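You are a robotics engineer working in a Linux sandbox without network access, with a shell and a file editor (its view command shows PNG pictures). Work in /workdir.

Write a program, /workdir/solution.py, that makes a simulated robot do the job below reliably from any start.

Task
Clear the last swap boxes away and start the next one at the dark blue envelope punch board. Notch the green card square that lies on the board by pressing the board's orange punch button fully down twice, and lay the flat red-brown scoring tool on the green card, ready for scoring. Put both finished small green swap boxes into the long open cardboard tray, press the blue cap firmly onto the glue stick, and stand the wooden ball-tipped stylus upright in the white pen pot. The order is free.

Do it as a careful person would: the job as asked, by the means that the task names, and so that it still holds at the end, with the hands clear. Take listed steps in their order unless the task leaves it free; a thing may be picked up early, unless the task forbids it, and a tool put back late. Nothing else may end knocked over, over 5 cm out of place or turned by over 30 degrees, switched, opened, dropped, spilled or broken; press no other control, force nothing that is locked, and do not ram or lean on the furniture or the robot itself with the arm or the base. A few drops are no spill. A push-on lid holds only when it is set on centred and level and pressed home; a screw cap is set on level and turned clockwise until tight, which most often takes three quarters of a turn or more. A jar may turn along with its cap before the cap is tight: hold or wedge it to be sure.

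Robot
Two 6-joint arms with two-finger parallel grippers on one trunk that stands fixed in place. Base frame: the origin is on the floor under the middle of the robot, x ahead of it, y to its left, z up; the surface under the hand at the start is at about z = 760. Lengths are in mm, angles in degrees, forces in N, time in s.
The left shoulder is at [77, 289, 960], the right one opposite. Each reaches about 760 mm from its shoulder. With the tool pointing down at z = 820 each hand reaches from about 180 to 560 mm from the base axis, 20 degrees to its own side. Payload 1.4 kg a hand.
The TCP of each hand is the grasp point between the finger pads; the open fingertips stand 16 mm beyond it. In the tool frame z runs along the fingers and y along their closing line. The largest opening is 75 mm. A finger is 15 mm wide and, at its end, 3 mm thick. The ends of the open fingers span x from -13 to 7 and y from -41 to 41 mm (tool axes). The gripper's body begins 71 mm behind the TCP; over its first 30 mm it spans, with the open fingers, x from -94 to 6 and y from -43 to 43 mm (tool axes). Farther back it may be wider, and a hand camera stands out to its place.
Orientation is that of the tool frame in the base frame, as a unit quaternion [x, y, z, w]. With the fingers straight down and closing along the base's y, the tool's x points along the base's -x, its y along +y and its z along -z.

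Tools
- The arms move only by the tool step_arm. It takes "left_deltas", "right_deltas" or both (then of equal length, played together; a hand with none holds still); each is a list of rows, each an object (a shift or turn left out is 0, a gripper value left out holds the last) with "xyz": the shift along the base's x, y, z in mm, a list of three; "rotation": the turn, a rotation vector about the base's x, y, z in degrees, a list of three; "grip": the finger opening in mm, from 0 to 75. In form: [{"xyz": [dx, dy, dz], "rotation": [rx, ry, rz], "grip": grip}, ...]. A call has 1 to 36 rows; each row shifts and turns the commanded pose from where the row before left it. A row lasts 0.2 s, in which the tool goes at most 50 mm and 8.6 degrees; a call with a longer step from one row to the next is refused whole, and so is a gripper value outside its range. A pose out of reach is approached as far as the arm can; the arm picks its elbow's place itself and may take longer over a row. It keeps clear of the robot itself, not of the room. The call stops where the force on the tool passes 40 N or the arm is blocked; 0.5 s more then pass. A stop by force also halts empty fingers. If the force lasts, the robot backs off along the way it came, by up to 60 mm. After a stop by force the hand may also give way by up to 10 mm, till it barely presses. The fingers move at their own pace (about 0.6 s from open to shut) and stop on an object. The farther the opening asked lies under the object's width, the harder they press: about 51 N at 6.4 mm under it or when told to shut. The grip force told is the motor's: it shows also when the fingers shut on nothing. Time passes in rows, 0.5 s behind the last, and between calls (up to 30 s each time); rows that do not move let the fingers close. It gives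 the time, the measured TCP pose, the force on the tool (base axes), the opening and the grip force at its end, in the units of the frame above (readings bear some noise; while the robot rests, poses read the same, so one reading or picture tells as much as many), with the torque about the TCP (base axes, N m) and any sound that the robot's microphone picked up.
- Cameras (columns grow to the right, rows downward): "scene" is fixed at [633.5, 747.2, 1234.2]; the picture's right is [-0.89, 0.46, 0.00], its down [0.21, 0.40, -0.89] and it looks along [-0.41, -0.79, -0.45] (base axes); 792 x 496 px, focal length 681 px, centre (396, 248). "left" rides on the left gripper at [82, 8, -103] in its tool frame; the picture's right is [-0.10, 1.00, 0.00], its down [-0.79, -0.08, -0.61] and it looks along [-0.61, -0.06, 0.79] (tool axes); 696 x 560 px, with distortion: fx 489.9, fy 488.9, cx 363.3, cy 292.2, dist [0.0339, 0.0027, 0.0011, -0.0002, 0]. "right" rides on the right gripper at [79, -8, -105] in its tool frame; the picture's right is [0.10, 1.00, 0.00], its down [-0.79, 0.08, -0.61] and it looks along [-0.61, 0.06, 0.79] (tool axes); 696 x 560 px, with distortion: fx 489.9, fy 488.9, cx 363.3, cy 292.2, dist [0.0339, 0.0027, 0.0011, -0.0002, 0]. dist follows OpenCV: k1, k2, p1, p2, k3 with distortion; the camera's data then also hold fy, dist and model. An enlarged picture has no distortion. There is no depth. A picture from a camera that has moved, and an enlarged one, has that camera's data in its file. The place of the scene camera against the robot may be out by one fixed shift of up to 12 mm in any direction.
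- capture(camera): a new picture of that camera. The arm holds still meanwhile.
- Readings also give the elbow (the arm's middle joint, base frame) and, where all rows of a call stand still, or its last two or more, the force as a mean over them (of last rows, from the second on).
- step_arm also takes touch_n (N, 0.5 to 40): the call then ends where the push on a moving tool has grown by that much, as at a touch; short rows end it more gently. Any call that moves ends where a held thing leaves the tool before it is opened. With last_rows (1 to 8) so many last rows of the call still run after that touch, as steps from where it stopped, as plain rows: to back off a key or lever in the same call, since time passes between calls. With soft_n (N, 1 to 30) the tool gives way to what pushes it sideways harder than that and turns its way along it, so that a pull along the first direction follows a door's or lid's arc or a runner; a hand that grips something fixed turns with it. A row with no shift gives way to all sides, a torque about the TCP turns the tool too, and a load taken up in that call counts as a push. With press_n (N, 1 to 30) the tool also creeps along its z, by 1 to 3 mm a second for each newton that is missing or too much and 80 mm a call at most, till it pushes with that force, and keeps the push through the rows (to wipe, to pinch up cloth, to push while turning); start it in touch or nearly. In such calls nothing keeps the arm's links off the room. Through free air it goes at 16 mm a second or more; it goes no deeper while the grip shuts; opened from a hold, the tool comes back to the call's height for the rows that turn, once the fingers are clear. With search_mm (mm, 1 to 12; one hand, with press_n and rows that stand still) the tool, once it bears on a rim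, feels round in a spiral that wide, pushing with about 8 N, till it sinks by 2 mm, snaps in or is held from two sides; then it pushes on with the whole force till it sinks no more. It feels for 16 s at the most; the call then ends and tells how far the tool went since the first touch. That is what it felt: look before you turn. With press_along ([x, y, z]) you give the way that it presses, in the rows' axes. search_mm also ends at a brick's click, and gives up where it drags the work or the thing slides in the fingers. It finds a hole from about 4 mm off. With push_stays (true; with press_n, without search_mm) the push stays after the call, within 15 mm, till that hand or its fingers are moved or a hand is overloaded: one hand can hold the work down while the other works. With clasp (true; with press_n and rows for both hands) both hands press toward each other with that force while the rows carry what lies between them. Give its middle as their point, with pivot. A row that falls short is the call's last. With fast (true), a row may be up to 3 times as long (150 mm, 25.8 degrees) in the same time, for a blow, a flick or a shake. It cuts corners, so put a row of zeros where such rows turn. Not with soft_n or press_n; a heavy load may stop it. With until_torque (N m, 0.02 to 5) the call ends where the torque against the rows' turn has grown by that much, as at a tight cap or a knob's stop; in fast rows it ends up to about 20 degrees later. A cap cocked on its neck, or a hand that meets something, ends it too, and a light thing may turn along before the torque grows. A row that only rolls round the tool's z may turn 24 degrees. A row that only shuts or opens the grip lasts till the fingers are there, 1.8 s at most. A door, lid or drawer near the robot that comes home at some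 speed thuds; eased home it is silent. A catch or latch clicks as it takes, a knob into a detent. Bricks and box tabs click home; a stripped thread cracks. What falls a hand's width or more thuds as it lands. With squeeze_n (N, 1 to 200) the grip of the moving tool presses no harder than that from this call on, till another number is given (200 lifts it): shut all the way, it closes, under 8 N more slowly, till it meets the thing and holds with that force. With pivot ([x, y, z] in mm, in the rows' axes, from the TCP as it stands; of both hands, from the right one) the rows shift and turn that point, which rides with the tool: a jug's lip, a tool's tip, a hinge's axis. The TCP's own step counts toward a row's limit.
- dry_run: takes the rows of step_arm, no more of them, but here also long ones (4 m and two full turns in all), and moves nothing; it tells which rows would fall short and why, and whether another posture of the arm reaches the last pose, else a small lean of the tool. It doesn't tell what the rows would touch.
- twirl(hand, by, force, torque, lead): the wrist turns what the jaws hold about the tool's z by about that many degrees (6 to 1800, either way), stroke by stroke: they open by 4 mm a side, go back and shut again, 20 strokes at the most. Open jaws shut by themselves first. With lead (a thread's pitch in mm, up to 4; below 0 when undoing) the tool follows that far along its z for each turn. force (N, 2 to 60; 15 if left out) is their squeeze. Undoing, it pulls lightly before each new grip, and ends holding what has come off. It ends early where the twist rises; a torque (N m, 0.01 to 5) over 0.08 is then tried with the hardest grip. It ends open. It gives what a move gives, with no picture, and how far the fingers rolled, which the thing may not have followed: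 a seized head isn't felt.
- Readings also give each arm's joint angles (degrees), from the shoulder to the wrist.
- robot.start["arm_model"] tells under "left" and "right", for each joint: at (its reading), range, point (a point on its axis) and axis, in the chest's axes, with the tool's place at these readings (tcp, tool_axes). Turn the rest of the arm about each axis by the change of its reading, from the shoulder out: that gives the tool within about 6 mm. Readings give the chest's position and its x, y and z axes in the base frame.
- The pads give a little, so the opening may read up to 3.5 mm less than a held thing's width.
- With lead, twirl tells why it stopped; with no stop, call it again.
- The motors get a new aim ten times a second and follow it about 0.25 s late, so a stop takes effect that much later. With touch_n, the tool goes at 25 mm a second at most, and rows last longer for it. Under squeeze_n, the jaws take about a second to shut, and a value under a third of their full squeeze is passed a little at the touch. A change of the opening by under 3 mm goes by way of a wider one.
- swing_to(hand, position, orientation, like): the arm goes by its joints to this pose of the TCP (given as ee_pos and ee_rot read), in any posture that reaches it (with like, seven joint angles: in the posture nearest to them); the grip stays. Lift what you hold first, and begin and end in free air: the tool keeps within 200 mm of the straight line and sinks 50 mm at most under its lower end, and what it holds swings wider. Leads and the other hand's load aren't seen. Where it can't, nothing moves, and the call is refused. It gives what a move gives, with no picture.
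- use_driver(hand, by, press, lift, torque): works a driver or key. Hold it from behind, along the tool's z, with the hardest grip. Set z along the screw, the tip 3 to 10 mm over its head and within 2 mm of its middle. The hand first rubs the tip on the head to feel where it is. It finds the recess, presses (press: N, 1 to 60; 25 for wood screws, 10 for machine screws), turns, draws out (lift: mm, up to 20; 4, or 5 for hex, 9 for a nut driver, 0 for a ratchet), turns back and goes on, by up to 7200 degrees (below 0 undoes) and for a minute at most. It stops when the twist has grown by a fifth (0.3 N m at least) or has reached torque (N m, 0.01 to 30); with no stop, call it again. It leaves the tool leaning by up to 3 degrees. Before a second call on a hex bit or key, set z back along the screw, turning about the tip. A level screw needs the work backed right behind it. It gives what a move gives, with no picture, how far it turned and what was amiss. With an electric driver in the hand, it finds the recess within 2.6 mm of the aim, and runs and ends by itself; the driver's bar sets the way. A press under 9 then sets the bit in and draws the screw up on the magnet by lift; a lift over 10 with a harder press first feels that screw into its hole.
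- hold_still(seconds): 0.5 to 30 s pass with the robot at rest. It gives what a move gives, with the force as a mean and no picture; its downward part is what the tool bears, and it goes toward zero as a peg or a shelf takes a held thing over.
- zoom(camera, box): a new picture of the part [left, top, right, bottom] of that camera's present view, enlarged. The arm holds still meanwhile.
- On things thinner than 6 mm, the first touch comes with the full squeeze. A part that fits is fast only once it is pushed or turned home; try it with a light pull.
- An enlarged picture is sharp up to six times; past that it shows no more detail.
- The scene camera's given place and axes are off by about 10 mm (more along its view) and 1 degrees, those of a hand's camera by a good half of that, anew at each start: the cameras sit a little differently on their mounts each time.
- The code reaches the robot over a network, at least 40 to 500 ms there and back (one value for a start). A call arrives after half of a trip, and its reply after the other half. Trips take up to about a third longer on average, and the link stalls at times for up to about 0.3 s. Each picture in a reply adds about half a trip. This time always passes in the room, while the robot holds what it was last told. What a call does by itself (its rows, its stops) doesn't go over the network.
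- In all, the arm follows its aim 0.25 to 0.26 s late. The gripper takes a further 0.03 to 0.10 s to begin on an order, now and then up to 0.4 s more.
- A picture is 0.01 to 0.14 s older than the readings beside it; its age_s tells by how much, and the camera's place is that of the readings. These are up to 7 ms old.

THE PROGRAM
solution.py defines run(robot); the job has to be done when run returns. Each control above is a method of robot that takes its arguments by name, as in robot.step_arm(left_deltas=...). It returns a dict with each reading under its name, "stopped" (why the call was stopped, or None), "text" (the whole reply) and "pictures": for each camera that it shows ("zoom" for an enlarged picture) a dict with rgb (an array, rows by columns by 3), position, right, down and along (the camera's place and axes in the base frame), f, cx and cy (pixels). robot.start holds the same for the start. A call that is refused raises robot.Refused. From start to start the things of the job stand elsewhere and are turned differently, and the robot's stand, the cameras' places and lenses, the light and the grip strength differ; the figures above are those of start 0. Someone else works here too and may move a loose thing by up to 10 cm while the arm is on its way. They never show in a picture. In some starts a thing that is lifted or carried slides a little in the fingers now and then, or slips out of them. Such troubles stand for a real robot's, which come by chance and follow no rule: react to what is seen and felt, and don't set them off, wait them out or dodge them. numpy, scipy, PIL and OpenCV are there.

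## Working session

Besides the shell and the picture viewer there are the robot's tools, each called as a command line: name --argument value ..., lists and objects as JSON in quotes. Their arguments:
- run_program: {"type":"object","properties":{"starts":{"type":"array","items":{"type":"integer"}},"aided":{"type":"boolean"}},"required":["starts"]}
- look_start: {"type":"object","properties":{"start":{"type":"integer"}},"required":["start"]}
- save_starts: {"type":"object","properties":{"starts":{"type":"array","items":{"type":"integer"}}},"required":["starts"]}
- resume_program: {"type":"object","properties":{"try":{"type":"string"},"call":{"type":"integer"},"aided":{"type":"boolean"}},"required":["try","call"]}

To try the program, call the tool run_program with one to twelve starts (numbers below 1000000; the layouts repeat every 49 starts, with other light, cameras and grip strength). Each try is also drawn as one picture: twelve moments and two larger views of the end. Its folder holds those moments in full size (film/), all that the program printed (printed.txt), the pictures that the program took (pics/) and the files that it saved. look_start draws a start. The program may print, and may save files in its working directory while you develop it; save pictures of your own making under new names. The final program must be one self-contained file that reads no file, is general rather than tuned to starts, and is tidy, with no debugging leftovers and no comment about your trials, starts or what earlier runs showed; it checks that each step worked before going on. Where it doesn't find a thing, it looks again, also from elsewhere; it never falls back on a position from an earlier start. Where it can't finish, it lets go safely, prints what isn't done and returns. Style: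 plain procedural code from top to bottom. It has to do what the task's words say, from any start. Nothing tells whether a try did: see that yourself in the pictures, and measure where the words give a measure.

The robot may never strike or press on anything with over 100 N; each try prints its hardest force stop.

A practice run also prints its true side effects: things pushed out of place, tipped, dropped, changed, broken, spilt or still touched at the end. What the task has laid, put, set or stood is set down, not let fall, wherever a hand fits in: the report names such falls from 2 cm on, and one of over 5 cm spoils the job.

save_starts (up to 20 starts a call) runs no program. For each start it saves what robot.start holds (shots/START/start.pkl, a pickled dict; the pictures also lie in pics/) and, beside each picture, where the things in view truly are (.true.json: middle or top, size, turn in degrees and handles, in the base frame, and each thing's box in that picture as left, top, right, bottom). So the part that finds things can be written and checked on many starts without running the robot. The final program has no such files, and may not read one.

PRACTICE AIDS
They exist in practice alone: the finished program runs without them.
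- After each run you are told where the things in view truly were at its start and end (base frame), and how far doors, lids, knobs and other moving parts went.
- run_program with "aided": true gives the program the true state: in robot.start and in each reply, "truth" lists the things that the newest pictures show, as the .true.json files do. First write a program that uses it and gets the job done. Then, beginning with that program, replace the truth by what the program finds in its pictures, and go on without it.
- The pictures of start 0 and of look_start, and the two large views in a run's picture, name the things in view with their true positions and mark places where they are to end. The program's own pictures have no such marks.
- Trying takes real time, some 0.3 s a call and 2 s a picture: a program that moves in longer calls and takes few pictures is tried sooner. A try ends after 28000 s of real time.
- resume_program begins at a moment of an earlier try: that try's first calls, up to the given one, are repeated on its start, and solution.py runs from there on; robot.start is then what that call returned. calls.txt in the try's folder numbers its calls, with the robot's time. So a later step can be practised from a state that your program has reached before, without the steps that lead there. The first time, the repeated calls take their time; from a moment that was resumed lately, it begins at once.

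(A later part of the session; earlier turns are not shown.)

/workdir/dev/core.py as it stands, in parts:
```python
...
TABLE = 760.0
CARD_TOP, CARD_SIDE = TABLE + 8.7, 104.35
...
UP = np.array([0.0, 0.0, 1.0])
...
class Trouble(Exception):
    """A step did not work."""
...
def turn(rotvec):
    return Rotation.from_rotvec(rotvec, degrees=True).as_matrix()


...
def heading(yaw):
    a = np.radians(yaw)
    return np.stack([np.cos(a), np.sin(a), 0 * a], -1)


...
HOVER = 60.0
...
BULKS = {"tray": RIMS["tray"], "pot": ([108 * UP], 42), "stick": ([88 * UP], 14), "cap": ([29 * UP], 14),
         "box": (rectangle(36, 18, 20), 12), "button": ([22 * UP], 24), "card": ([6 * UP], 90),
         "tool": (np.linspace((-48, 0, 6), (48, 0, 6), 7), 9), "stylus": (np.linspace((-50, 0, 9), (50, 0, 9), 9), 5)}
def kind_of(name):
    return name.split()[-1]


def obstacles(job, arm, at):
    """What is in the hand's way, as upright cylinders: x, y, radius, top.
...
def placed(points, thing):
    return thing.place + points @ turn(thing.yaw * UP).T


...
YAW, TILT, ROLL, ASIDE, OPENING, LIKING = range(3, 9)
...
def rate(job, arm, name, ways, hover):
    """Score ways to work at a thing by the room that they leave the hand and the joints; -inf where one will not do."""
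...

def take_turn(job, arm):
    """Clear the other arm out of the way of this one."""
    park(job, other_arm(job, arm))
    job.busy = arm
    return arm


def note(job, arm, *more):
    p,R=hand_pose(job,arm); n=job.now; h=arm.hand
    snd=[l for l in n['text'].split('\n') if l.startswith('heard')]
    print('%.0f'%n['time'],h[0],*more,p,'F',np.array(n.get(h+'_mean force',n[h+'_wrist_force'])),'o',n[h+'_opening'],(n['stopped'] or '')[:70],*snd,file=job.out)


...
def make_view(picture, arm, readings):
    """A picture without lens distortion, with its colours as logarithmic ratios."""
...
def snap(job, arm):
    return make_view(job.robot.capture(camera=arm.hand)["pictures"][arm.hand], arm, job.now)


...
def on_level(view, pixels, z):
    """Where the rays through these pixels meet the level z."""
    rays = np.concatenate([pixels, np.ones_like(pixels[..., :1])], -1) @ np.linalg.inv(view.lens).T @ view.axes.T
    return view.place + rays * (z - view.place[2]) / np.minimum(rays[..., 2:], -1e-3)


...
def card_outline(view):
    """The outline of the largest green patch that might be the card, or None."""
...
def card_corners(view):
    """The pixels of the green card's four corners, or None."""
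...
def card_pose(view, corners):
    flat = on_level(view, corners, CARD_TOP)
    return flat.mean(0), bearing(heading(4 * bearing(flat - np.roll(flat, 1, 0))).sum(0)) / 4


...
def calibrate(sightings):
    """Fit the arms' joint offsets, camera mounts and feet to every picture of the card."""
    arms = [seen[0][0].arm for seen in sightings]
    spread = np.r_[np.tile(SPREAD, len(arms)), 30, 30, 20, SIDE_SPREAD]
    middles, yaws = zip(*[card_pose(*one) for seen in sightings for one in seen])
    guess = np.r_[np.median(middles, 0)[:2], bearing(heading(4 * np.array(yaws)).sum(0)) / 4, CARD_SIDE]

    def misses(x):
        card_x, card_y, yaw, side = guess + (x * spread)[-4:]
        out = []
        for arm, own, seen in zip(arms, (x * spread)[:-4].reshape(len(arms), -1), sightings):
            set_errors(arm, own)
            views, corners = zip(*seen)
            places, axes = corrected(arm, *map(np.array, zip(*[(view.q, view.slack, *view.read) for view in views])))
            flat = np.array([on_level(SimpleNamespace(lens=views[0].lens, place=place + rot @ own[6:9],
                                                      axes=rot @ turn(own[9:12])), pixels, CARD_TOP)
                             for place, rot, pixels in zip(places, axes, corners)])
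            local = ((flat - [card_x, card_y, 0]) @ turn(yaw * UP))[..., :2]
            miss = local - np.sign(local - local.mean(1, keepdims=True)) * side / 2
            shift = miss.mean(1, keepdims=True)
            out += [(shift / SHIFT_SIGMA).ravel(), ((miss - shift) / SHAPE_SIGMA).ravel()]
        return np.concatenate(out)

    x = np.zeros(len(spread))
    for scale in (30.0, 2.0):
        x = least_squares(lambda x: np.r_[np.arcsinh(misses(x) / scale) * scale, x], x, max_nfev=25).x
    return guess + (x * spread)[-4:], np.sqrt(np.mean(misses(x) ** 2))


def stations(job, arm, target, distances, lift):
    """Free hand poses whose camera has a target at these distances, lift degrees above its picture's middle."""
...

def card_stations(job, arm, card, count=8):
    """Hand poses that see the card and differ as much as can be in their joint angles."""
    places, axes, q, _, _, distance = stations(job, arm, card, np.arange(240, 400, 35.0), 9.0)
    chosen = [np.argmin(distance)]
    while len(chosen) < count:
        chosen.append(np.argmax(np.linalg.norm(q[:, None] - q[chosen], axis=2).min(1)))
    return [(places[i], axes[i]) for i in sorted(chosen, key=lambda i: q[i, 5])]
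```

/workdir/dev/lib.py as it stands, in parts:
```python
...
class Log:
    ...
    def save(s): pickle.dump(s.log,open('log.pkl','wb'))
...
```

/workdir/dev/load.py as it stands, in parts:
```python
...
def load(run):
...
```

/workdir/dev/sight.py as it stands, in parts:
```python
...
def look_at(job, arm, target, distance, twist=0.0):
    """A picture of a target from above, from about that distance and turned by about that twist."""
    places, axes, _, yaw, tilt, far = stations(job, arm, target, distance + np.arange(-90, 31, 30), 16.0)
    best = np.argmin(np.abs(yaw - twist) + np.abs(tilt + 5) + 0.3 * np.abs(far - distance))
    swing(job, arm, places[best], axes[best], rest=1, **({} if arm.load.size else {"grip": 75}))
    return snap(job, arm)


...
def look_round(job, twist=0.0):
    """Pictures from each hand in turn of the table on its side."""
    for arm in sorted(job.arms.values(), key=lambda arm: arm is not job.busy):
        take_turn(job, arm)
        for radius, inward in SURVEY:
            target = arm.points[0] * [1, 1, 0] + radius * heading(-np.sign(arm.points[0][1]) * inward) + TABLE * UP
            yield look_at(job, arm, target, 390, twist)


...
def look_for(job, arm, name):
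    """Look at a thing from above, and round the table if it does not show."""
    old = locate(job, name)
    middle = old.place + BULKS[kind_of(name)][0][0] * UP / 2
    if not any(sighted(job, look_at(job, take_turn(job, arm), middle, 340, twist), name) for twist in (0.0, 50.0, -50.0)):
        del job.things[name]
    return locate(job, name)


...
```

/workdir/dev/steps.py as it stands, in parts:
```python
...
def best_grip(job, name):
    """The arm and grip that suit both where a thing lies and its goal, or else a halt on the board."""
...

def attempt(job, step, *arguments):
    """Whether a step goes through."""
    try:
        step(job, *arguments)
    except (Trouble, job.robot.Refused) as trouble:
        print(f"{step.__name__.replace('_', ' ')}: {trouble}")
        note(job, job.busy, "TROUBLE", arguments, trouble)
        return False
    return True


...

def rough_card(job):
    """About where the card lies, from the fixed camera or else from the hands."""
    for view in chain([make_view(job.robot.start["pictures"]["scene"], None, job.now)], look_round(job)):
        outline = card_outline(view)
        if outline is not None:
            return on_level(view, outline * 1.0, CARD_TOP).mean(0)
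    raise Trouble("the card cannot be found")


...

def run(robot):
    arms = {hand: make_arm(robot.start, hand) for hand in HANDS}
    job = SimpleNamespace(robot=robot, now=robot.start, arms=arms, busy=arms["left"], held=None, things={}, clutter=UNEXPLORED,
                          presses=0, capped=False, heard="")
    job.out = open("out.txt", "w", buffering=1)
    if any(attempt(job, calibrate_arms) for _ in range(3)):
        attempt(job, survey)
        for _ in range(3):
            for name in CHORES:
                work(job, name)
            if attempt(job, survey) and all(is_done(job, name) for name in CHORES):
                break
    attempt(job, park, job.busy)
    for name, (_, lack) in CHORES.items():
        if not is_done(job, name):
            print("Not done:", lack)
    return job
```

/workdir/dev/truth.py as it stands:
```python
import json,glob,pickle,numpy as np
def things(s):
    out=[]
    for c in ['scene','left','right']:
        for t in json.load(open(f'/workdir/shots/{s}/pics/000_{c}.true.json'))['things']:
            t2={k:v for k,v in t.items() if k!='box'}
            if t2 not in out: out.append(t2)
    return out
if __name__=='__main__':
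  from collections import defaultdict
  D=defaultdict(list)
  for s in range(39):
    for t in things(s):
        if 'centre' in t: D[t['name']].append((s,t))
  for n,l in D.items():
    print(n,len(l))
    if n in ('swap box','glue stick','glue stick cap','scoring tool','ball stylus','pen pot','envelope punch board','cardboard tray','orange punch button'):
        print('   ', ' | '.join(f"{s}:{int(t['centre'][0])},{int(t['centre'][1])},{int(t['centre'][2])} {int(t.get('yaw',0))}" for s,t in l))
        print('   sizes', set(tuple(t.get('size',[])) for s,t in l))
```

View /tmp/m.png

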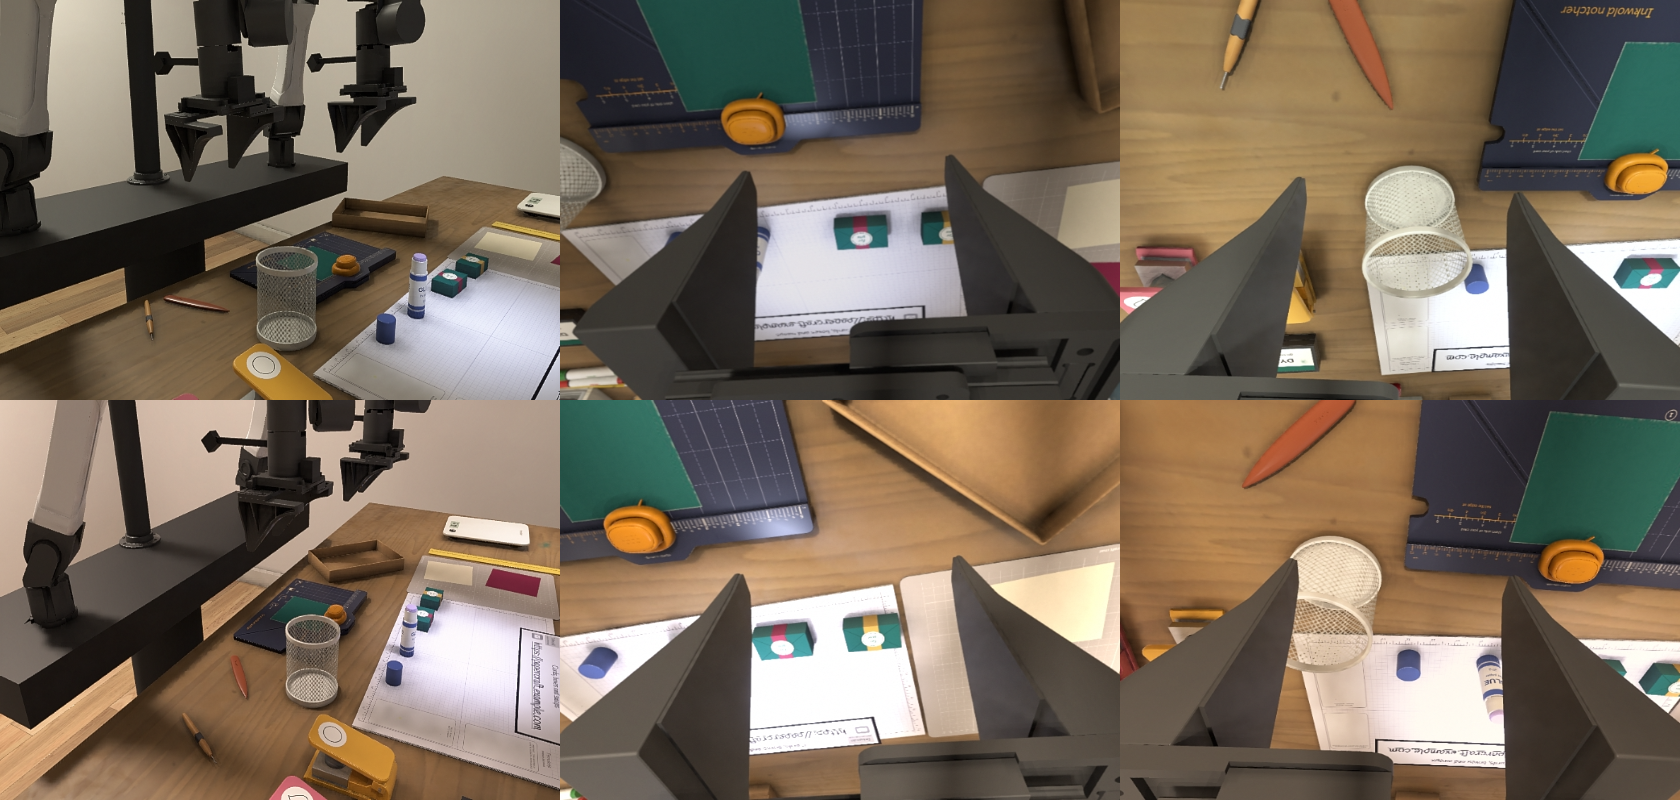

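```bash
cd /workdir && python - <<'EOF'
def rep(a,b,n=1):
    global s
    assert s.count(a)==n,(a,s.count(a)); s=s.replace(a,b)
s=open('dev/core.py').read()
a=s.index('def card_stations')
s=s[:a]+'''def card_stations(job, arm, card, been):
    """More hand poses that see the card, with joint angles as unlike each other's and those that have been as can be."""
    places, axes, q = stations(job, arm, card, np.arange(240, 400, 35.0), 9.0)[:3]
    chosen = []
    while len(been) + len(chosen) < 9:
        chosen.append(np.argmax(np.linalg.norm(q[:, None] - np.vstack([q[chosen], *been]), axis=2).min(1)))
    return [(places[i], axes[i]) for i in sorted(chosen, key=lambda i: q[i, 5])]
'''
rep('''    return guess + (x * spread)[-4:], np.sqrt(np.mean(misses(x) ** 2))''','''    print('cal', guess + (x * spread)[-4:], np.sqrt(np.mean(misses(x) ** 2)), [len(seen) for seen in sightings])
    misses(x)
    return np.r_[(guess + (x * spread)[-4:])[:2], CARD_TOP]''')
rep('''    """Fit the arms' joint offsets, camera mounts and feet to every picture of the card."""''','''    """Fit the arms' joint offsets, camera mounts and feet to every picture of the card; gives the card's place."""''')
open('dev/core.py','w').write(s)

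s=open('dev/sight.py').read()
rep('''    places, axes, _, yaw, tilt, far = stations(job, arm, target, distance''','''    take_turn(job, arm)
    places, axes, _, yaw, tilt, far = stations(job, arm, target, distance''')
rep('''        take_turn(job, arm)
        for radius''','''        for radius''')
rep("look_at(job, take_turn(job, arm), middle","look_at(job, arm, middle")
open('dev/sight.py','w').write(s)

s=open('dev/steps.py').read()
a=s.index('def rough_card'); b=s.index('def run(')
s=s[:a]+'''def sight_card(view):
    corners = card_corners(view)
    return [] if corners is None else [(view, corners)]


def first_sight_of_card(job, arm):
    """Have a hand look at green patches, in the first pictures or else round the table, till it sees the whole card."""
    start = job.robot.start
    first = (make_view(picture, job.arms.get(camera), start) for camera, picture in sorted(start["pictures"].items()))
    for view in chain(first, look_round(job)):
        outline = card_outline(view)
        if outline is not None:
            seen = sight_card(look_at(job, arm, on_level(view, outline * 1.0, CARD_TOP).mean(0), 390))
            if seen:
                return seen
    raise Trouble("the card cannot be found")


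def calibrate_arms(job):
    """Have each hand look at the card from many sides, and find from that how far the arms' readings are out."""
    sightings, card = {}, None
    for _ in range(2):
        for hand, arm in job.arms.items():
            seen = sightings[hand] = sightings.get(hand) or first_sight_of_card(job, arm)
            for pose in card_stations(job, arm, card_pose(*seen[0])[0] if card is None else card, [view.q for view, _ in seen]):
                if attempt(job, swing, take_turn(job, arm), *pose, rest=1):
                    seen += sight_card(snap(job, arm))
        card = calibrate(list(sightings.values()))
    if min(map(len, sightings.values())) < 5:
        raise Trouble("the hand cameras see too little of the card")
    note(job, arm, "calibrated", card, [len(seen) for seen in sightings.values()], [(a.offsets, a.mount, a.foot) for a in job.arms.values()])


'''+s[b:]
rep("def attempt(job, step, *arguments):","def attempt(job, step, *arguments, **options):")
rep("step(job, *arguments)","step(job, *arguments, **options)")
rep('''note(job, job.busy, "TROUBLE", arguments, trouble)''','''note(job, job.busy, "TROUBLE", step.__name__, [a for a in arguments if isinstance(a, str)], trouble)''')
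open('dev/steps.py','w').write(s)
EOF
cat > dev/t_move.py <<'EOF'
"""planner under mover: t_move.py seed n kinds"""
import os,sys,pickle,time,copy,glob; sys.path.insert(0,'/workdir/dev')
from steps import *
np.set_printoptions(precision=0,suppress=True,linewidth=200)
seed,n=int(sys.argv[1]),int(sys.argv[2]); rng=np.random.default_rng(seed)
from truth import things
from aided import truths
JOBS=[pickle.load(open(f,'rb')) for f in sorted(glob.glob('/workdir/ds/job_*.pk'))]
def free(job,name):
    t=job.things[name]; tops,r=BULKS[kind_of(name)]; P=placed(np.reshape(tops,(-1,3)),t)
    card=job.things['card'].place
    if (P[:,0]-r<card[0]-130).any(): return False
    if (np.abs(P[:,:2]-card[:2]-[6,0])<[93+r+5,134+r+5]).all(1).any(): return False
    if (np.abs(((P-job.things['tray'].place)@turn(job.things['tray'].yaw*UP))[:,:2])<[100+r+5,65+r+5]).all(1).any(): return False
    O=obstacles(job,job.arms['left'],name)
    O=O[O[:,3]>TABLE+15.5] if 0 else O
    d=np.linalg.norm(P[:,None,:2]-O[:,:2],axis=-1)-O[:,2]*(O[:,2]<80)-r
    return d.min()>float(os.environ.get('GAP',12))
for k in range(n):
  for name in sys.argv[3].split(','):
    i=rng.integers(len(JOBS)); job=copy.deepcopy(JOBS[i]); t=job.things[name]; p0=t.place.copy()
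    if name=='tool': job.things['stylus']=job.things['pot']
    for _ in range(100):
        t.place=p0+(rng.uniform(60,100)*heading(rng.uniform(0,360)) if not os.environ.get('STILL') else 0)
        if free(job,name) or os.environ.get('STILL'): break
    else: continue
    t0=time.time()
    try:
        P=best_grip(job,name); g=P.grip
        print(name[:3],'OK',i,t.place[:2],P.arm.hand[0],'RELAY'*(P.drops is board_drops),'y%d t%d r%d a%d sc%.0f'%(*g[YAW:OPENING],rate(job,P.arm,name,g,HOVER)),'%.0fs'%(time.time()-t0),flush=True)
    except Trouble as e: print(name[:3],'FAIL',i,t.place[:2],'%.0f'%t.yaw,'shoulder',min(np.linalg.norm((t.place-a.points[0])[:2]) for a in job.arms.values()).round(),'pot',(job.things['pot'].place-t.place)[:2],'stick',(job.things['stick'].place-t.place)[:2],flush=True)
EOF
(python dev/t_move.py 1 25 "first box,second box,cap,stylus,tool" > /tmp/a.txt & python dev/t_move.py 2 25 "first box,second box,cap,stylus,tool" > /tmp/b.txt; wait); cat /tmp/a.txt /tmp/b.txt | awk '{print $1,$2,($0~/RELAY/)}' | sort | uniq -c; grep -h FAIL /tmp/a.txt /tmp/b.txt | sort; grep OK /tmp/a.txt | head -15
```

```text
Still running in the background as job /tmp/bash_jobs.1000/473338138a17 (pid 6211).
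```

```bash
cd /workdir && cat > solution.py <<'EOF'
import sys,pickle,traceback; sys.path.insert(0,'/workdir/dev')
import steps,numpy as np
from lib import Log
np.set_printoptions(precision=1,suppress=True,linewidth=200)
def run(robot):
    rb=Log(robot)
    try:
        job=steps.run(rb)
        pickle.dump((job.arms,np.zeros(3)),open('arms.pkl','wb'))
    except Exception:
        traceback.print_exc(file=sys.stdout)
    finally:
        rb.save()
EOF
df -h /workdir | tail -1; du -sh runs ds; cat /tmp/a.txt /tmp/b.txt | awk '{print $1,$2,($0~/RELAY/)}' | sort | uniq -c; grep -h FAIL /tmp/a.txt /tmp/b.txt | sort; grep OK /tmp/a.txt | head -15
```

```text
/dev/vda        252G  5.5G   76G   7% /
2.6G	runs
1.3G	ds
      2 cap FAIL 0
     34 cap OK 0
      1 cap OK 1
     37 fir OK 0
      4 sec FAIL 0
     33 sec OK 0
     20 sty OK 0
     17 sty OK 1
     37 too OK 0
cap FAIL 13 [555.6 -78.1] 0 shoulder 543.0 pot [-64.6 -37.9] stick [ 44.9 145.1]
cap FAIL 13 [684.7 -25.3] 0 shoulder 683.0 pot [-193.7  -90.7] stick [-84.2  92.3]
sec FAIL 10 [675.7  32.6] 90 shoulder 671.0 pot [-188.2 -277.6] stick [-71.7 -68.1]
sec FAIL 10 [689.8 104.8] 90 shoulder 659.0 pot [-202.3 -349.8] stick [ -85.8 -140.3]
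sec FAIL 10 [698.1  51.7] 90 shoulder 685.0 pot [-210.6 -296.7] stick [-94.1 -87.2]
sec FAIL 7 [661.1  53.4] 90 shoulder 650.0 pot [-169.6 -199.9] stick [-58.6 -39.4]
fir OK 7 [661.5 293.1] l  y-30 t40 r-10 a0 sc-13 1s
sec OK 7 [527.8 102.1] l  y270 t15 r0 a0 sc12 10s
cap OK 1 [463.9 -91.4] l  y270 t42 r0 a0 sc9 2s
sty OK 0 [ 365.5 -387.1] r RELAY y0 t0 r0 a0 sc14 7s
too OK 1 [ 314.9 -177.7] r  y180 t0 r0 a0 sc12 8s
fir OK 4 [411.  103.2] l  y270 t0 r0 a0 sc14 19s
sec OK 13 [664.7 164.5] l  y270 t40 r0 a0 sc11 1s
cap OK 4 [556.7 -16.8] r  y70 t39 r0 a0 sc10 2s
sty OK 6 [ 205.9 -322.9] r  y180 t-24 r0 a0 sc12 5s
too OK 9 [ 283.2 -229. ] r  y180 t5 r0 a0 sc13 3s
fir OK 8 [608.5 203.7] l  y270 t25 r0 a0 sc12 6s
cap OK 12 [ 510.8 -116.8] r  y350 t33 r0 a0 sc11 3s
sty OK 13 [ 391.9 -271. ] r RELAY y180 t0 r0 a0 sc14 7s
too OK 13 [ 329.  -163.2] l  y0 t20 r0 a0 sc12 6s
fir OK 0 [470.8 253.1] l  y270 t0 r0 a0 sc14 12s
```

```bash
kill -- -$(cat /tmp/bash_jobs.1000/473338138a17/pid); sleep 1; pgrep -fa t_move
```

```text
(no output)
```

run_program --starts '[34,31]'

```text
start 34: the program ran to its end; ended at 844 s after 419 calls; force stops 0; side effects: none; picture: runs/031_start34/film.png
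truly, at the start (base frame, mm): orange punch button middle [399.0, 50.0, 787.0], slid to -0.0 (shut 0.0, open 8.0); swap box middle [549.0, 215.0, 773.0], turned -90.0 degrees; cardboard tray top [296.0, 332.0, 764.0], turned -174.0 degrees; swap box middle [549.0, 125.0, 773.0], turned -90.0 degrees; glue stick middle [549.0, 15.0, 804.0], turned -90.0 degrees; scoring tool middle [213.0, -185.0, 763.0], turned -96.0 degrees; card square middle [335.0, 50.0, 768.0]; ball stylus middle [444.0, -280.0, 764.0], turned 44.0 degrees; pen pot top [362.0, -179.0, 764.0], turned -97.0 degrees; pen pot middle [362.0, -179.0, 809.0], turned -97.0 degrees; envelope punch board middle [341.0, 49.0, 771.0], turned -90.0 degrees; cardboard tray middle [296.0, 332.0, 774.0], turned -174.0 degrees; glue stick cap middle [550.0, -70.0, 778.0], turned -90.0 degrees; circle punch lever middle [547.0, -276.0, 802.0], turned to -0.0 degrees (shut 0.0, open 7.0); circle punch middle [553.0, -275.0, 775.0], turned -86.0 degrees; heart punch lever middle [554.0, -385.0, 803.0], turned to -0.0 degrees (shut 0.0, open 7.0)
truly, at the end (base frame, mm): orange punch button middle [400.0, 50.0, 787.0], slid to -0.0 (shut 0.0, open 8.0); swap box middle [340.0, 336.0, 773.0], turned -173.0 degrees; cardboard tray top [296.0, 332.0, 764.0], turned -174.0 degrees; swap box middle [251.0, 326.0, 773.0], turned -93.0 degrees; glue stick middle [550.0, 15.0, 804.0], turned -90.0 degrees; scoring tool middle [331.0, 50.0, 771.0], turned -124.0 degrees; card square middle [335.0, 50.0, 768.0]; ball stylus middle [358.0, -182.0, 806.0], turned 124.0 degrees; pen pot top [362.0, -179.0, 764.0], turned -97.0 degrees; cardboard tray middle [296.0, 332.0, 774.0], turned -174.0 degrees; kitchen scale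 tare button middle [518.0, 629.0, 779.0], slid to -0.0 (shut 0.0, open 2.0); flower embosser lever middle [563.0, -501.0, 808.0], turned to -0.0 degrees (shut 0.0, open 7.0); pen pot middle [362.0, -179.0, 809.0], turned -97.0 degrees; chipboard tag middle [525.0, -630.0, 761.0], turned -87.0 degrees; heart punch lever middle [554.0, -385.0, 803.0], turned to -0.0 degrees (shut 0.0, open 7.0); card square middle [554.0, 386.0, 763.0]
truly, parts that move: orange punch button slides from 0 (shut) to 8 (open) mm: -0 at the start, -0 to 8 on the way, -0 at the end; circle punch lever turns from 0 (shut) to 7 (open) degrees: -0 at the start, -0 to -0 on the way, -0 at the end; heart punch lever turns from 0 (shut) to 7 (open) degrees: -0 at the start, -0 to -0 on the way, -0 at the end; flower embosser lever turns from 0 (shut) to 7 (open) degrees: -0 at the start, -0 to -0 on the way, -0 at the end; kitchen scale tare button slides from 0 (shut) to 2 (open) mm: -0 at the start, -0 to -0 on the way, -0 at the end
swing: there is no free way for the hand
cal [334.8  50.5  -0.1 104.6] 1.158274092150269 [8, 8]
cal [334.5  50.4  -0.1 104.5] 4.213902175071357 [9, 9]
move thing: stopped in row 9 (left hand): the held thing left the tool; the commanded pose is now the measured one
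move thing: the arm fell short of its aim
move thing: the arm fell short of its aim
move thing: stopped in row 5 (left hand): the held thing left the tool; the commanded pose is now the measured one

start 31: the program ran to its end; ended at 1747 s after 756 calls; force stops 0; side effects: none; picture: runs/031_start31/film.png
truly, at the start (base frame, mm): orange punch button middle [349.0, 50.0, 787.0], slid to -0.0 (shut 0.0, open 8.0); swap box middle [499.0, 215.0, 773.0], turned -90.0 degrees; cardboard tray top [301.0, 312.0, 764.0], turned -36.0 degrees; swap box middle [499.0, 125.0, 773.0], turned -90.0 degrees; glue stick middle [499.0, 15.0, 804.0], turned -90.0 degrees; scoring tool middle [221.0, -225.0, 763.0], turned 45.0 degrees; card square middle [285.0, 50.0, 768.0]; ball stylus middle [333.0, -321.0, 764.0], turned -155.0 degrees; pen pot top [390.0, -145.0, 764.0], turned -90.0 degrees; pen pot middle [390.0, -145.0, 809.0], turned -90.0 degrees; envelope punch board middle [291.0, 49.0, 771.0], turned -90.0 degrees; cardboard tray middle [301.0, 312.0, 774.0], turned -36.0 degrees; glue stick cap middle [500.0, -70.0, 778.0], turned -90.0 degrees; circle punch lever middle [497.0, -276.0, 802.0], turned to -0.0 degrees (shut 0.0, open 7.0); circle punch middle [503.0, -275.0, 775.0], turned -86.0 degrees; card square middle [504.0, 386.0, 763.0]
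truly, at the end (base frame, mm): swap box middle [263.0, 338.0, 773.0], turned -86.0 degrees; cardboard tray top [301.0, 312.0, 764.0], turned -36.0 degrees; swap box middle [334.0, 284.0, 773.0], turned -97.0 degrees; glue stick middle [499.0, 15.0, 804.0], turned -90.0 degrees; pen pot top [390.0, -145.0, 764.0], turned -90.0 degrees; cardboard tray middle [301.0, 312.0, 774.0], turned -36.0 degrees; kitchen scale tare button middle [468.0, 629.0, 779.0], slid to -0.0 (shut 0.0, open 2.0); flower embosser lever middle [513.0, -501.0, 808.0], turned to -0.0 degrees (shut 0.0, open 7.0); chipboard tag middle [475.0, -630.0, 761.0], turned -87.0 degrees; heart punch lever middle [504.0, -385.0, 803.0], turned to -0.0 degrees (shut 0.0, open 7.0); flower embosser middle [513.0, -501.0, 775.0], turned -88.0 degrees; card square middle [504.0, 386.0, 763.0]; heart punch middle [508.0, -385.0, 775.0], turned -95.0 degrees; circle punch lever middle [497.0, -276.0, 802.0], turned to -0.0 degrees (shut 0.0, open 7.0)
truly, parts that move: orange punch button slides from 0 (shut) to 8 (open) mm: -0 at the start, -0 to 8 on the way, -0 at the end; circle punch lever turns from 0 (shut) to 7 (open) degrees: -0 at the start, -0 to -0 on the way, -0 at the end; heart punch lever turns from 0 (shut) to 7 (open) degrees: -0 at the start, -0 to -0 on the way, -0 at the end; flower embosser lever turns from 0 (shut) to 7 (open) degrees: -0 at the start, -0 to -0 on the way, -0 at the end; kitchen scale tare button slides from 0 (shut) to 2 (open) mm: -0 at the start, -0 to -0 on the way, -0 at the end; green ink pad lid turns from 0 (shut) to 180 (open) degrees: -0 at the start, -0 to -0 on the way, -0 at the end
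swing: there is no free way for the hand
swing: the arm fell short of its aim
swing: the arm fell short of its aim
cal [285.3  51.6  -0.7 104.3] 1.908824759193197 [6, 6]
cal [285.4  51.3  -0.6 104.3] 1.867265653980965 [6, 7]
move thing: stopped in row 5 (left hand): the held thing left the tool; the commanded pose is now the measured one
Not done: the stylus is not in the pen pot
```

```bash
cd /workdir; cut -c1-190 runs/031_start34/out.txt | grep -v "^      " | tail -n +3
```

```text
132 l survey 
165 l sighted button [397.5  49.  768.7] [-0.5  1.   0. ] 0 0.60 [374.3  67.5 870. ] F [ 3.6 -1.8  1.7] o 0.0 
173 l on button [393.4  52.4 809. ] F [ 2.5 -0.8  5.5] o 0.0 
176 l press 28 [392.5  52.3 805.3] F [-7.6  5.  24.9] o 0.0 
177 l press 41 [391.5  53.2 793.5] F [-6.6  4.4 32.2] o 0.0  heard: click
182 l sighted button [398.5  49.  768.7] [1. 0. 0.] 0 0.59 [374.3  68.2 868.1] F [ 2.8 -2.5  0. ] o 0.0 
190 l on button [393.   52.9 809.7] F [1.  0.7 4.5] o 0.0 
192 l press 28 [392.7  53.8 799.3] F [-5.2  3.9 19.5] o 0.0  heard: click
213 l sighted first box [549.5 216.  764. ] [0. 0. 0.] 0 0.72 [550.2 214.9 846.7] F [-6.5  1.2 -0.6] o 52.0 
223 l at first box -0.17034360041043328 [548.9 214.4 784.5] F [ 0.3 -0.2  1.5] o 52.0 
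225 l shut first box [-2.   0.  20.7  0.   0.   0.   0.  52.  -0. ] [548.1 213.5 781.7] F [-1.5  0.1  1. ] o 35.1 
231 l sighted tray NO [249.9 331.5 988.4] F [ 3.  -0.5  1. ] o 35.1 
235 l sighted tray [296.5 333.5 760. ] [ 1.  -0.5  0. ] 1 0.51 [284.5 328.8 990.2] F [-4.3 -1.2 -2.2] o 35.1 
246 l down 1.977933634342321 [338.1 339.  783.6] F [-2.6 -0.4  5.7] o 35.1 
254 l sighted first box [341.  337.7 764. ] [ 0.5 -1.5 -2. ] 0 0.73 [292.5 337.6 986.9] F [-0.3 -0.8 -2.1] o 75.0 
267 l sighted second box [549.5 126.  764. ] [0.5 0.5 0. ] 0 0.71 [539.1 123.8 849.9] F [-2.9  1.2  0.3] o 57.3 
278 l at second box 0.6645997756349971 [547.8 122.5 788.9] F [ 0.5 -0.2  1.6] o 51.8 
281 l shut second box [ -2.    1.6  24.3   0.    0.  -10.    0.   52.   -0. ] [547.3 123.5 785.4] F [-1.8  0.8  1.2] o 37.3 
285 l TROUBLE move_thing ['second box'] stopped in row 9 (left hand): the held thing left the tool; the commanded pose is now the measured one [432.5 236.6 938.9] F [-4.7  1.  -0.2] o 19.6 s
320 r survey 
358 l sighted second box [515.5 178.  764. ] [0.5 0.5 0. ] -2 0.66 [507.5 176.6 845.3] F [-5.1  2.2  0. ] o 70.1 
366 l at second box 0.7781209709610266 [513.3 178.7 786.1] F [ 1.9 -0.3  0.4] o 70.1 
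368 l shut second box [  0.    2.8  21.4 270.    5.    0.    0.   70.   -0. ] [513.9 179.3 785.3] F [-0.5  0.5  0.8] o 52.8 
374 l sighted tray NO [248.5 332.3 988.1] F [ 2.6 -0.5  0.8] o 52.8 
378 l sighted tray [296.5 333.5 760. ] [0.5 0.  0. ] 0 0.49 [285.9 329.2 990.6] F [-2.5 -1.7 -1.5] o 52.9 
388 l down 2.738236008132958 [249.9 328.3 788. ] F [-1.3  0.1  7.8] o 52.9 
395 l sighted second box [251.4 327.2 764. ] [-0.5 -1.  -2.7] 2 0.69 [205.2 326.2 990.7] F [-0.5  0.4 -2.1] o 74.8 
408 r sighted cap [549.  -72.5 764. ] [-0.5 -2.   0. ] 0 0.72 [511.1 -79.3 851.9] F [-1.9 -0.2  1.6] o 41.0 
419 r at cap 0.43127759257504295 [543.6 -75.5 792. ] F [-1.1 -0.6  3.4] o 41.0 
421 r shut cap [-5.4 -1.  27.6 10.  33.   0.   0.  41.5  0. ] [543.6 -75.3 791.5] F [-2.1 -1.1  1.9] o 24.4 
426 r sighted stick [550.  16. 764.] [1. 1. 0.] 0 0.51 [454.3 -53.3 987. ] F [ 1.4  0.  -2.3] o 24.4 
434 l side 0.8713381973618861 320.0 [ 0.5 -0.7 -0.5] [451.4 136.  963.2] F [-2.1  1.  -0.2] o 74.8 
435 r cap in hand [ 9.3 -0.3 26.9] [10.5  0.  26.1] cap [550.2  15.7 860.1] stick [549.5  14.  764. ] [544.2  12.6 887.7] F [0.5 0.6 2.2] o 24.4 
440 r aim [-1.   0.6 21.5] [542.5  11.5 873.1] F [-0.3  0.6  2.1] o 24.4 
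442 r peck [ 5.7  4.7 17.9] [549.1  15.6 869.5] F [2.9 3.  3.6] o 24.4 
445 r cap in hand [ 9.2 -0.3 26.9] [10.5  0.  26.1] cap [548.5  12.8 860.3] stick [549.   15.5 764. ] [542.6   9.7 887.9] F [3.2 1.3 0.8] o 24.4 
451 r aim [-0.1  0.1 23.4] [542.9  12.5 875. ] F [1.2 1.  2.1] o 24.4 
453 r peck [ 7.6  5.2 18.4] [550.7  17.5 870.1] F [3.7 1.6 3.6] o 24.4 
456 r cap in hand [ 9.  -0.1 27.1] [10.5  0.  26.1] cap [548.7  14.6 858.5] stick [549.7  15.2 764. ] [542.5  11.2 886.1] F [-0.8  0.3  1.5] o 24.4 
460 r aim [-1.2 -0.2 20.8] [542.3  11.6 872.4] F [0.6 1.6 2.2] o 24.4 
462 r peck [-0.4 -0.1 10.6] [543.   11.7 862.2] F [0.4 0.2 2. ] o 24.4 
468 r press 4 [-0.1  0.6  1.3] [543.4  12.4 852.9] F [-1.5 -0.9  3.8] o 24.4 
470 r press 8 [-0.7 -0.  -1.4] [542.7  11.8 850.2] F [1.  0.8 7.8] o 24.4  heard: snap
472 r eased [0.1 0.4 1.3] [543.6  12.2 852.9] F [-6.1 -3.9 -0.2] o 24.4 
484 r sighted cap [551.5  15.9 824. ] [ 3.   1.  -1.3] -20 0.73 [ 451.3  -52.1 1023.2] F [ 0.5  0.8 -0.4] o 74.7 
495 r sighted stylus [ 448.5 -277.   760. ] [1.5 2.  0. ] -1 0.86 [ 411.5 -311.5  835.3] F [ 4.5  1.3 -1.2] o 22.9 
507 r at stylus 4.22888952221399 [ 414.2 -309.5  775.9] F [-3.7  1.7  6.2] o 23.1 
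510 r shut stylus [-47.    0.   16.7   0.    0.    0.    0.   23.   -0. ] [ 414.9 -309.2  776.8] F [-0.1 -0.4  1.6] o 6.3 
516 r sighted card [335.5  50.  768.7] [ 1.  -0.5  0. ] -1 0.83 [313.   22.  956.8] F [-3.7 -5.2 -2.5] o 6.3 
525 r down -0.6490868072617104 [286.2 -68.7 787.4] F [-0.7  0.6  1.2] o 6.3 
532 r sighted stylus [320.4 -40.5 768. ] [-2.  -1.  -2.5] -1 0.92 [291.9 -73.4 987.4] F [3.7 4.4 1.1] o 75.1 
560 l sighted stylus NO [289.3 -75.2 848.1] F [-1.6  4.8  1.2] o 37.0 
565 l sighted stylus [318.4 -43.  768. ] [-2.  -2.5  0. ] -0 0.92 [300.2  -8.9 953.4] F [-0.7 -0.2 -2.2] o 75.2 
579 l at stylus 4.3995659665986295 [289.  -75.6 784.1] F [ 1.9 -4.8  3.7] o 36.5 
583 l shut stylus [-43.   -0.   16.7 180.    0.    0.    7.   37.   -0. ] [288.9 -75.2 784.2] F [ 0.7 -1.9  2.3] o 5.2 
589 l sighted pot [ 362. -180.  760.] [-0.5 -0.5  0. ] 0 0.33 [303.7 -77.2 995.7] F [-1.   0.1 -1.9] o 5.2 
599 l down -0.3527828658075123 [ 368.2 -189.8  856.9] F [-1.4  1.3  2. ] o 5.2 
607 l sighted stylus [ 362. -180.  760.] [0. 0. 0.] 0 0.33 [306.  -78.4 947.7] F [-3.2  5.5 -2.7] o 74.9 
612 l sighted tool [ 212.  -181.5  760. ] [0.  4.5 0. ] 0 0.87 [ 236.9 -131.3  842. ] F [0.2 0.3 1.9] o 74.9 
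623 l at tool 3.341050394323929 [ 236.5 -149.6  776.9] F [-0.5  3.7  4.9] o 74.8 
624 l TROUBLE move_thing ['tool'] the arm fell short of its aim [ 236.1 -149.7  777. ] F [ 0.2 -2.1  4. ] o 74.8 
629 l sighted tool [ 212.5 -182.5  760. ] [ 0.5 -1.   0. ] 0 0.83 [ 236.9 -124.4  833.3] F [ 1.3 -5.1 -1.2] o 74.9 
640 l TROUBLE move_thing ['tool'] the arm fell short of its aim [ 236.  -151.7  782.4] F [ 0.6 -0.1  1.7] o 74.9 
644 l sighted tool [ 212.5 -181.   760. ] [0.  1.5 0. ] 0 0.83 [ 235.7 -127.5  832.8] F [ 1.6 -4.6 -1.1] o 74.9 
656 l at tool 3.5215961377732583 [ 236.  -148.9  777.1] F [-0.8 -1.4  4. ] o 74.8 
661 l shut tool [-34.3   0.   18.5   0.   20.    0.   20.   74.   -3.4] [ 236.1 -148.9  777.1] F [ 0.4 -0.6  3.1] o 14.6 
663 l TROUBLE move_thing ['tool'] stopped in row 5 (left hand): the held thing left the tool; the commanded pose is now the measured one [ 235.9 -149.1  831.6] F [ 0.6  0.  -0.2] o 0.0 stopp
702 r survey 
736 r sighted tool [ 276.5 -192.5  760. ] [0. 1. 0.] -1 0.93 [ 257.2 -230.9  840.9] F [ 1.6 -0.4  2.3] o 34.3 
746 r at tool 4.63836915500201 [ 267.9 -212.1  779. ] F [-4.7 -1.8 11.4] o 34.3 
752 r shut tool [ 21.3  -1.   19.3 180.   20.   -5.    0.   34.   -3. ] [ 264.  -213.   778.9] F [0.5 0.3 1.7] o 14.2 
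758 r sighted card [334.5  50.5 768.7] [0. 0. 0.] -1 0.67 [313.4  18.1 955.2] F [-0.3 -0.7  1.4] o 14.2 
767 r down 0.5711571551001953 [318.5  31.1 790.7] F [ 0.3 -0.7  2.2] o 14.2 
774 r sighted tool [330.7  52.8 768. ] [-0.5  1.5 -3.8] 359 0.91 [314.   21.6 959.8] F [-4.1 -5.5 -2.3] o 74.9 
811 l survey 
```

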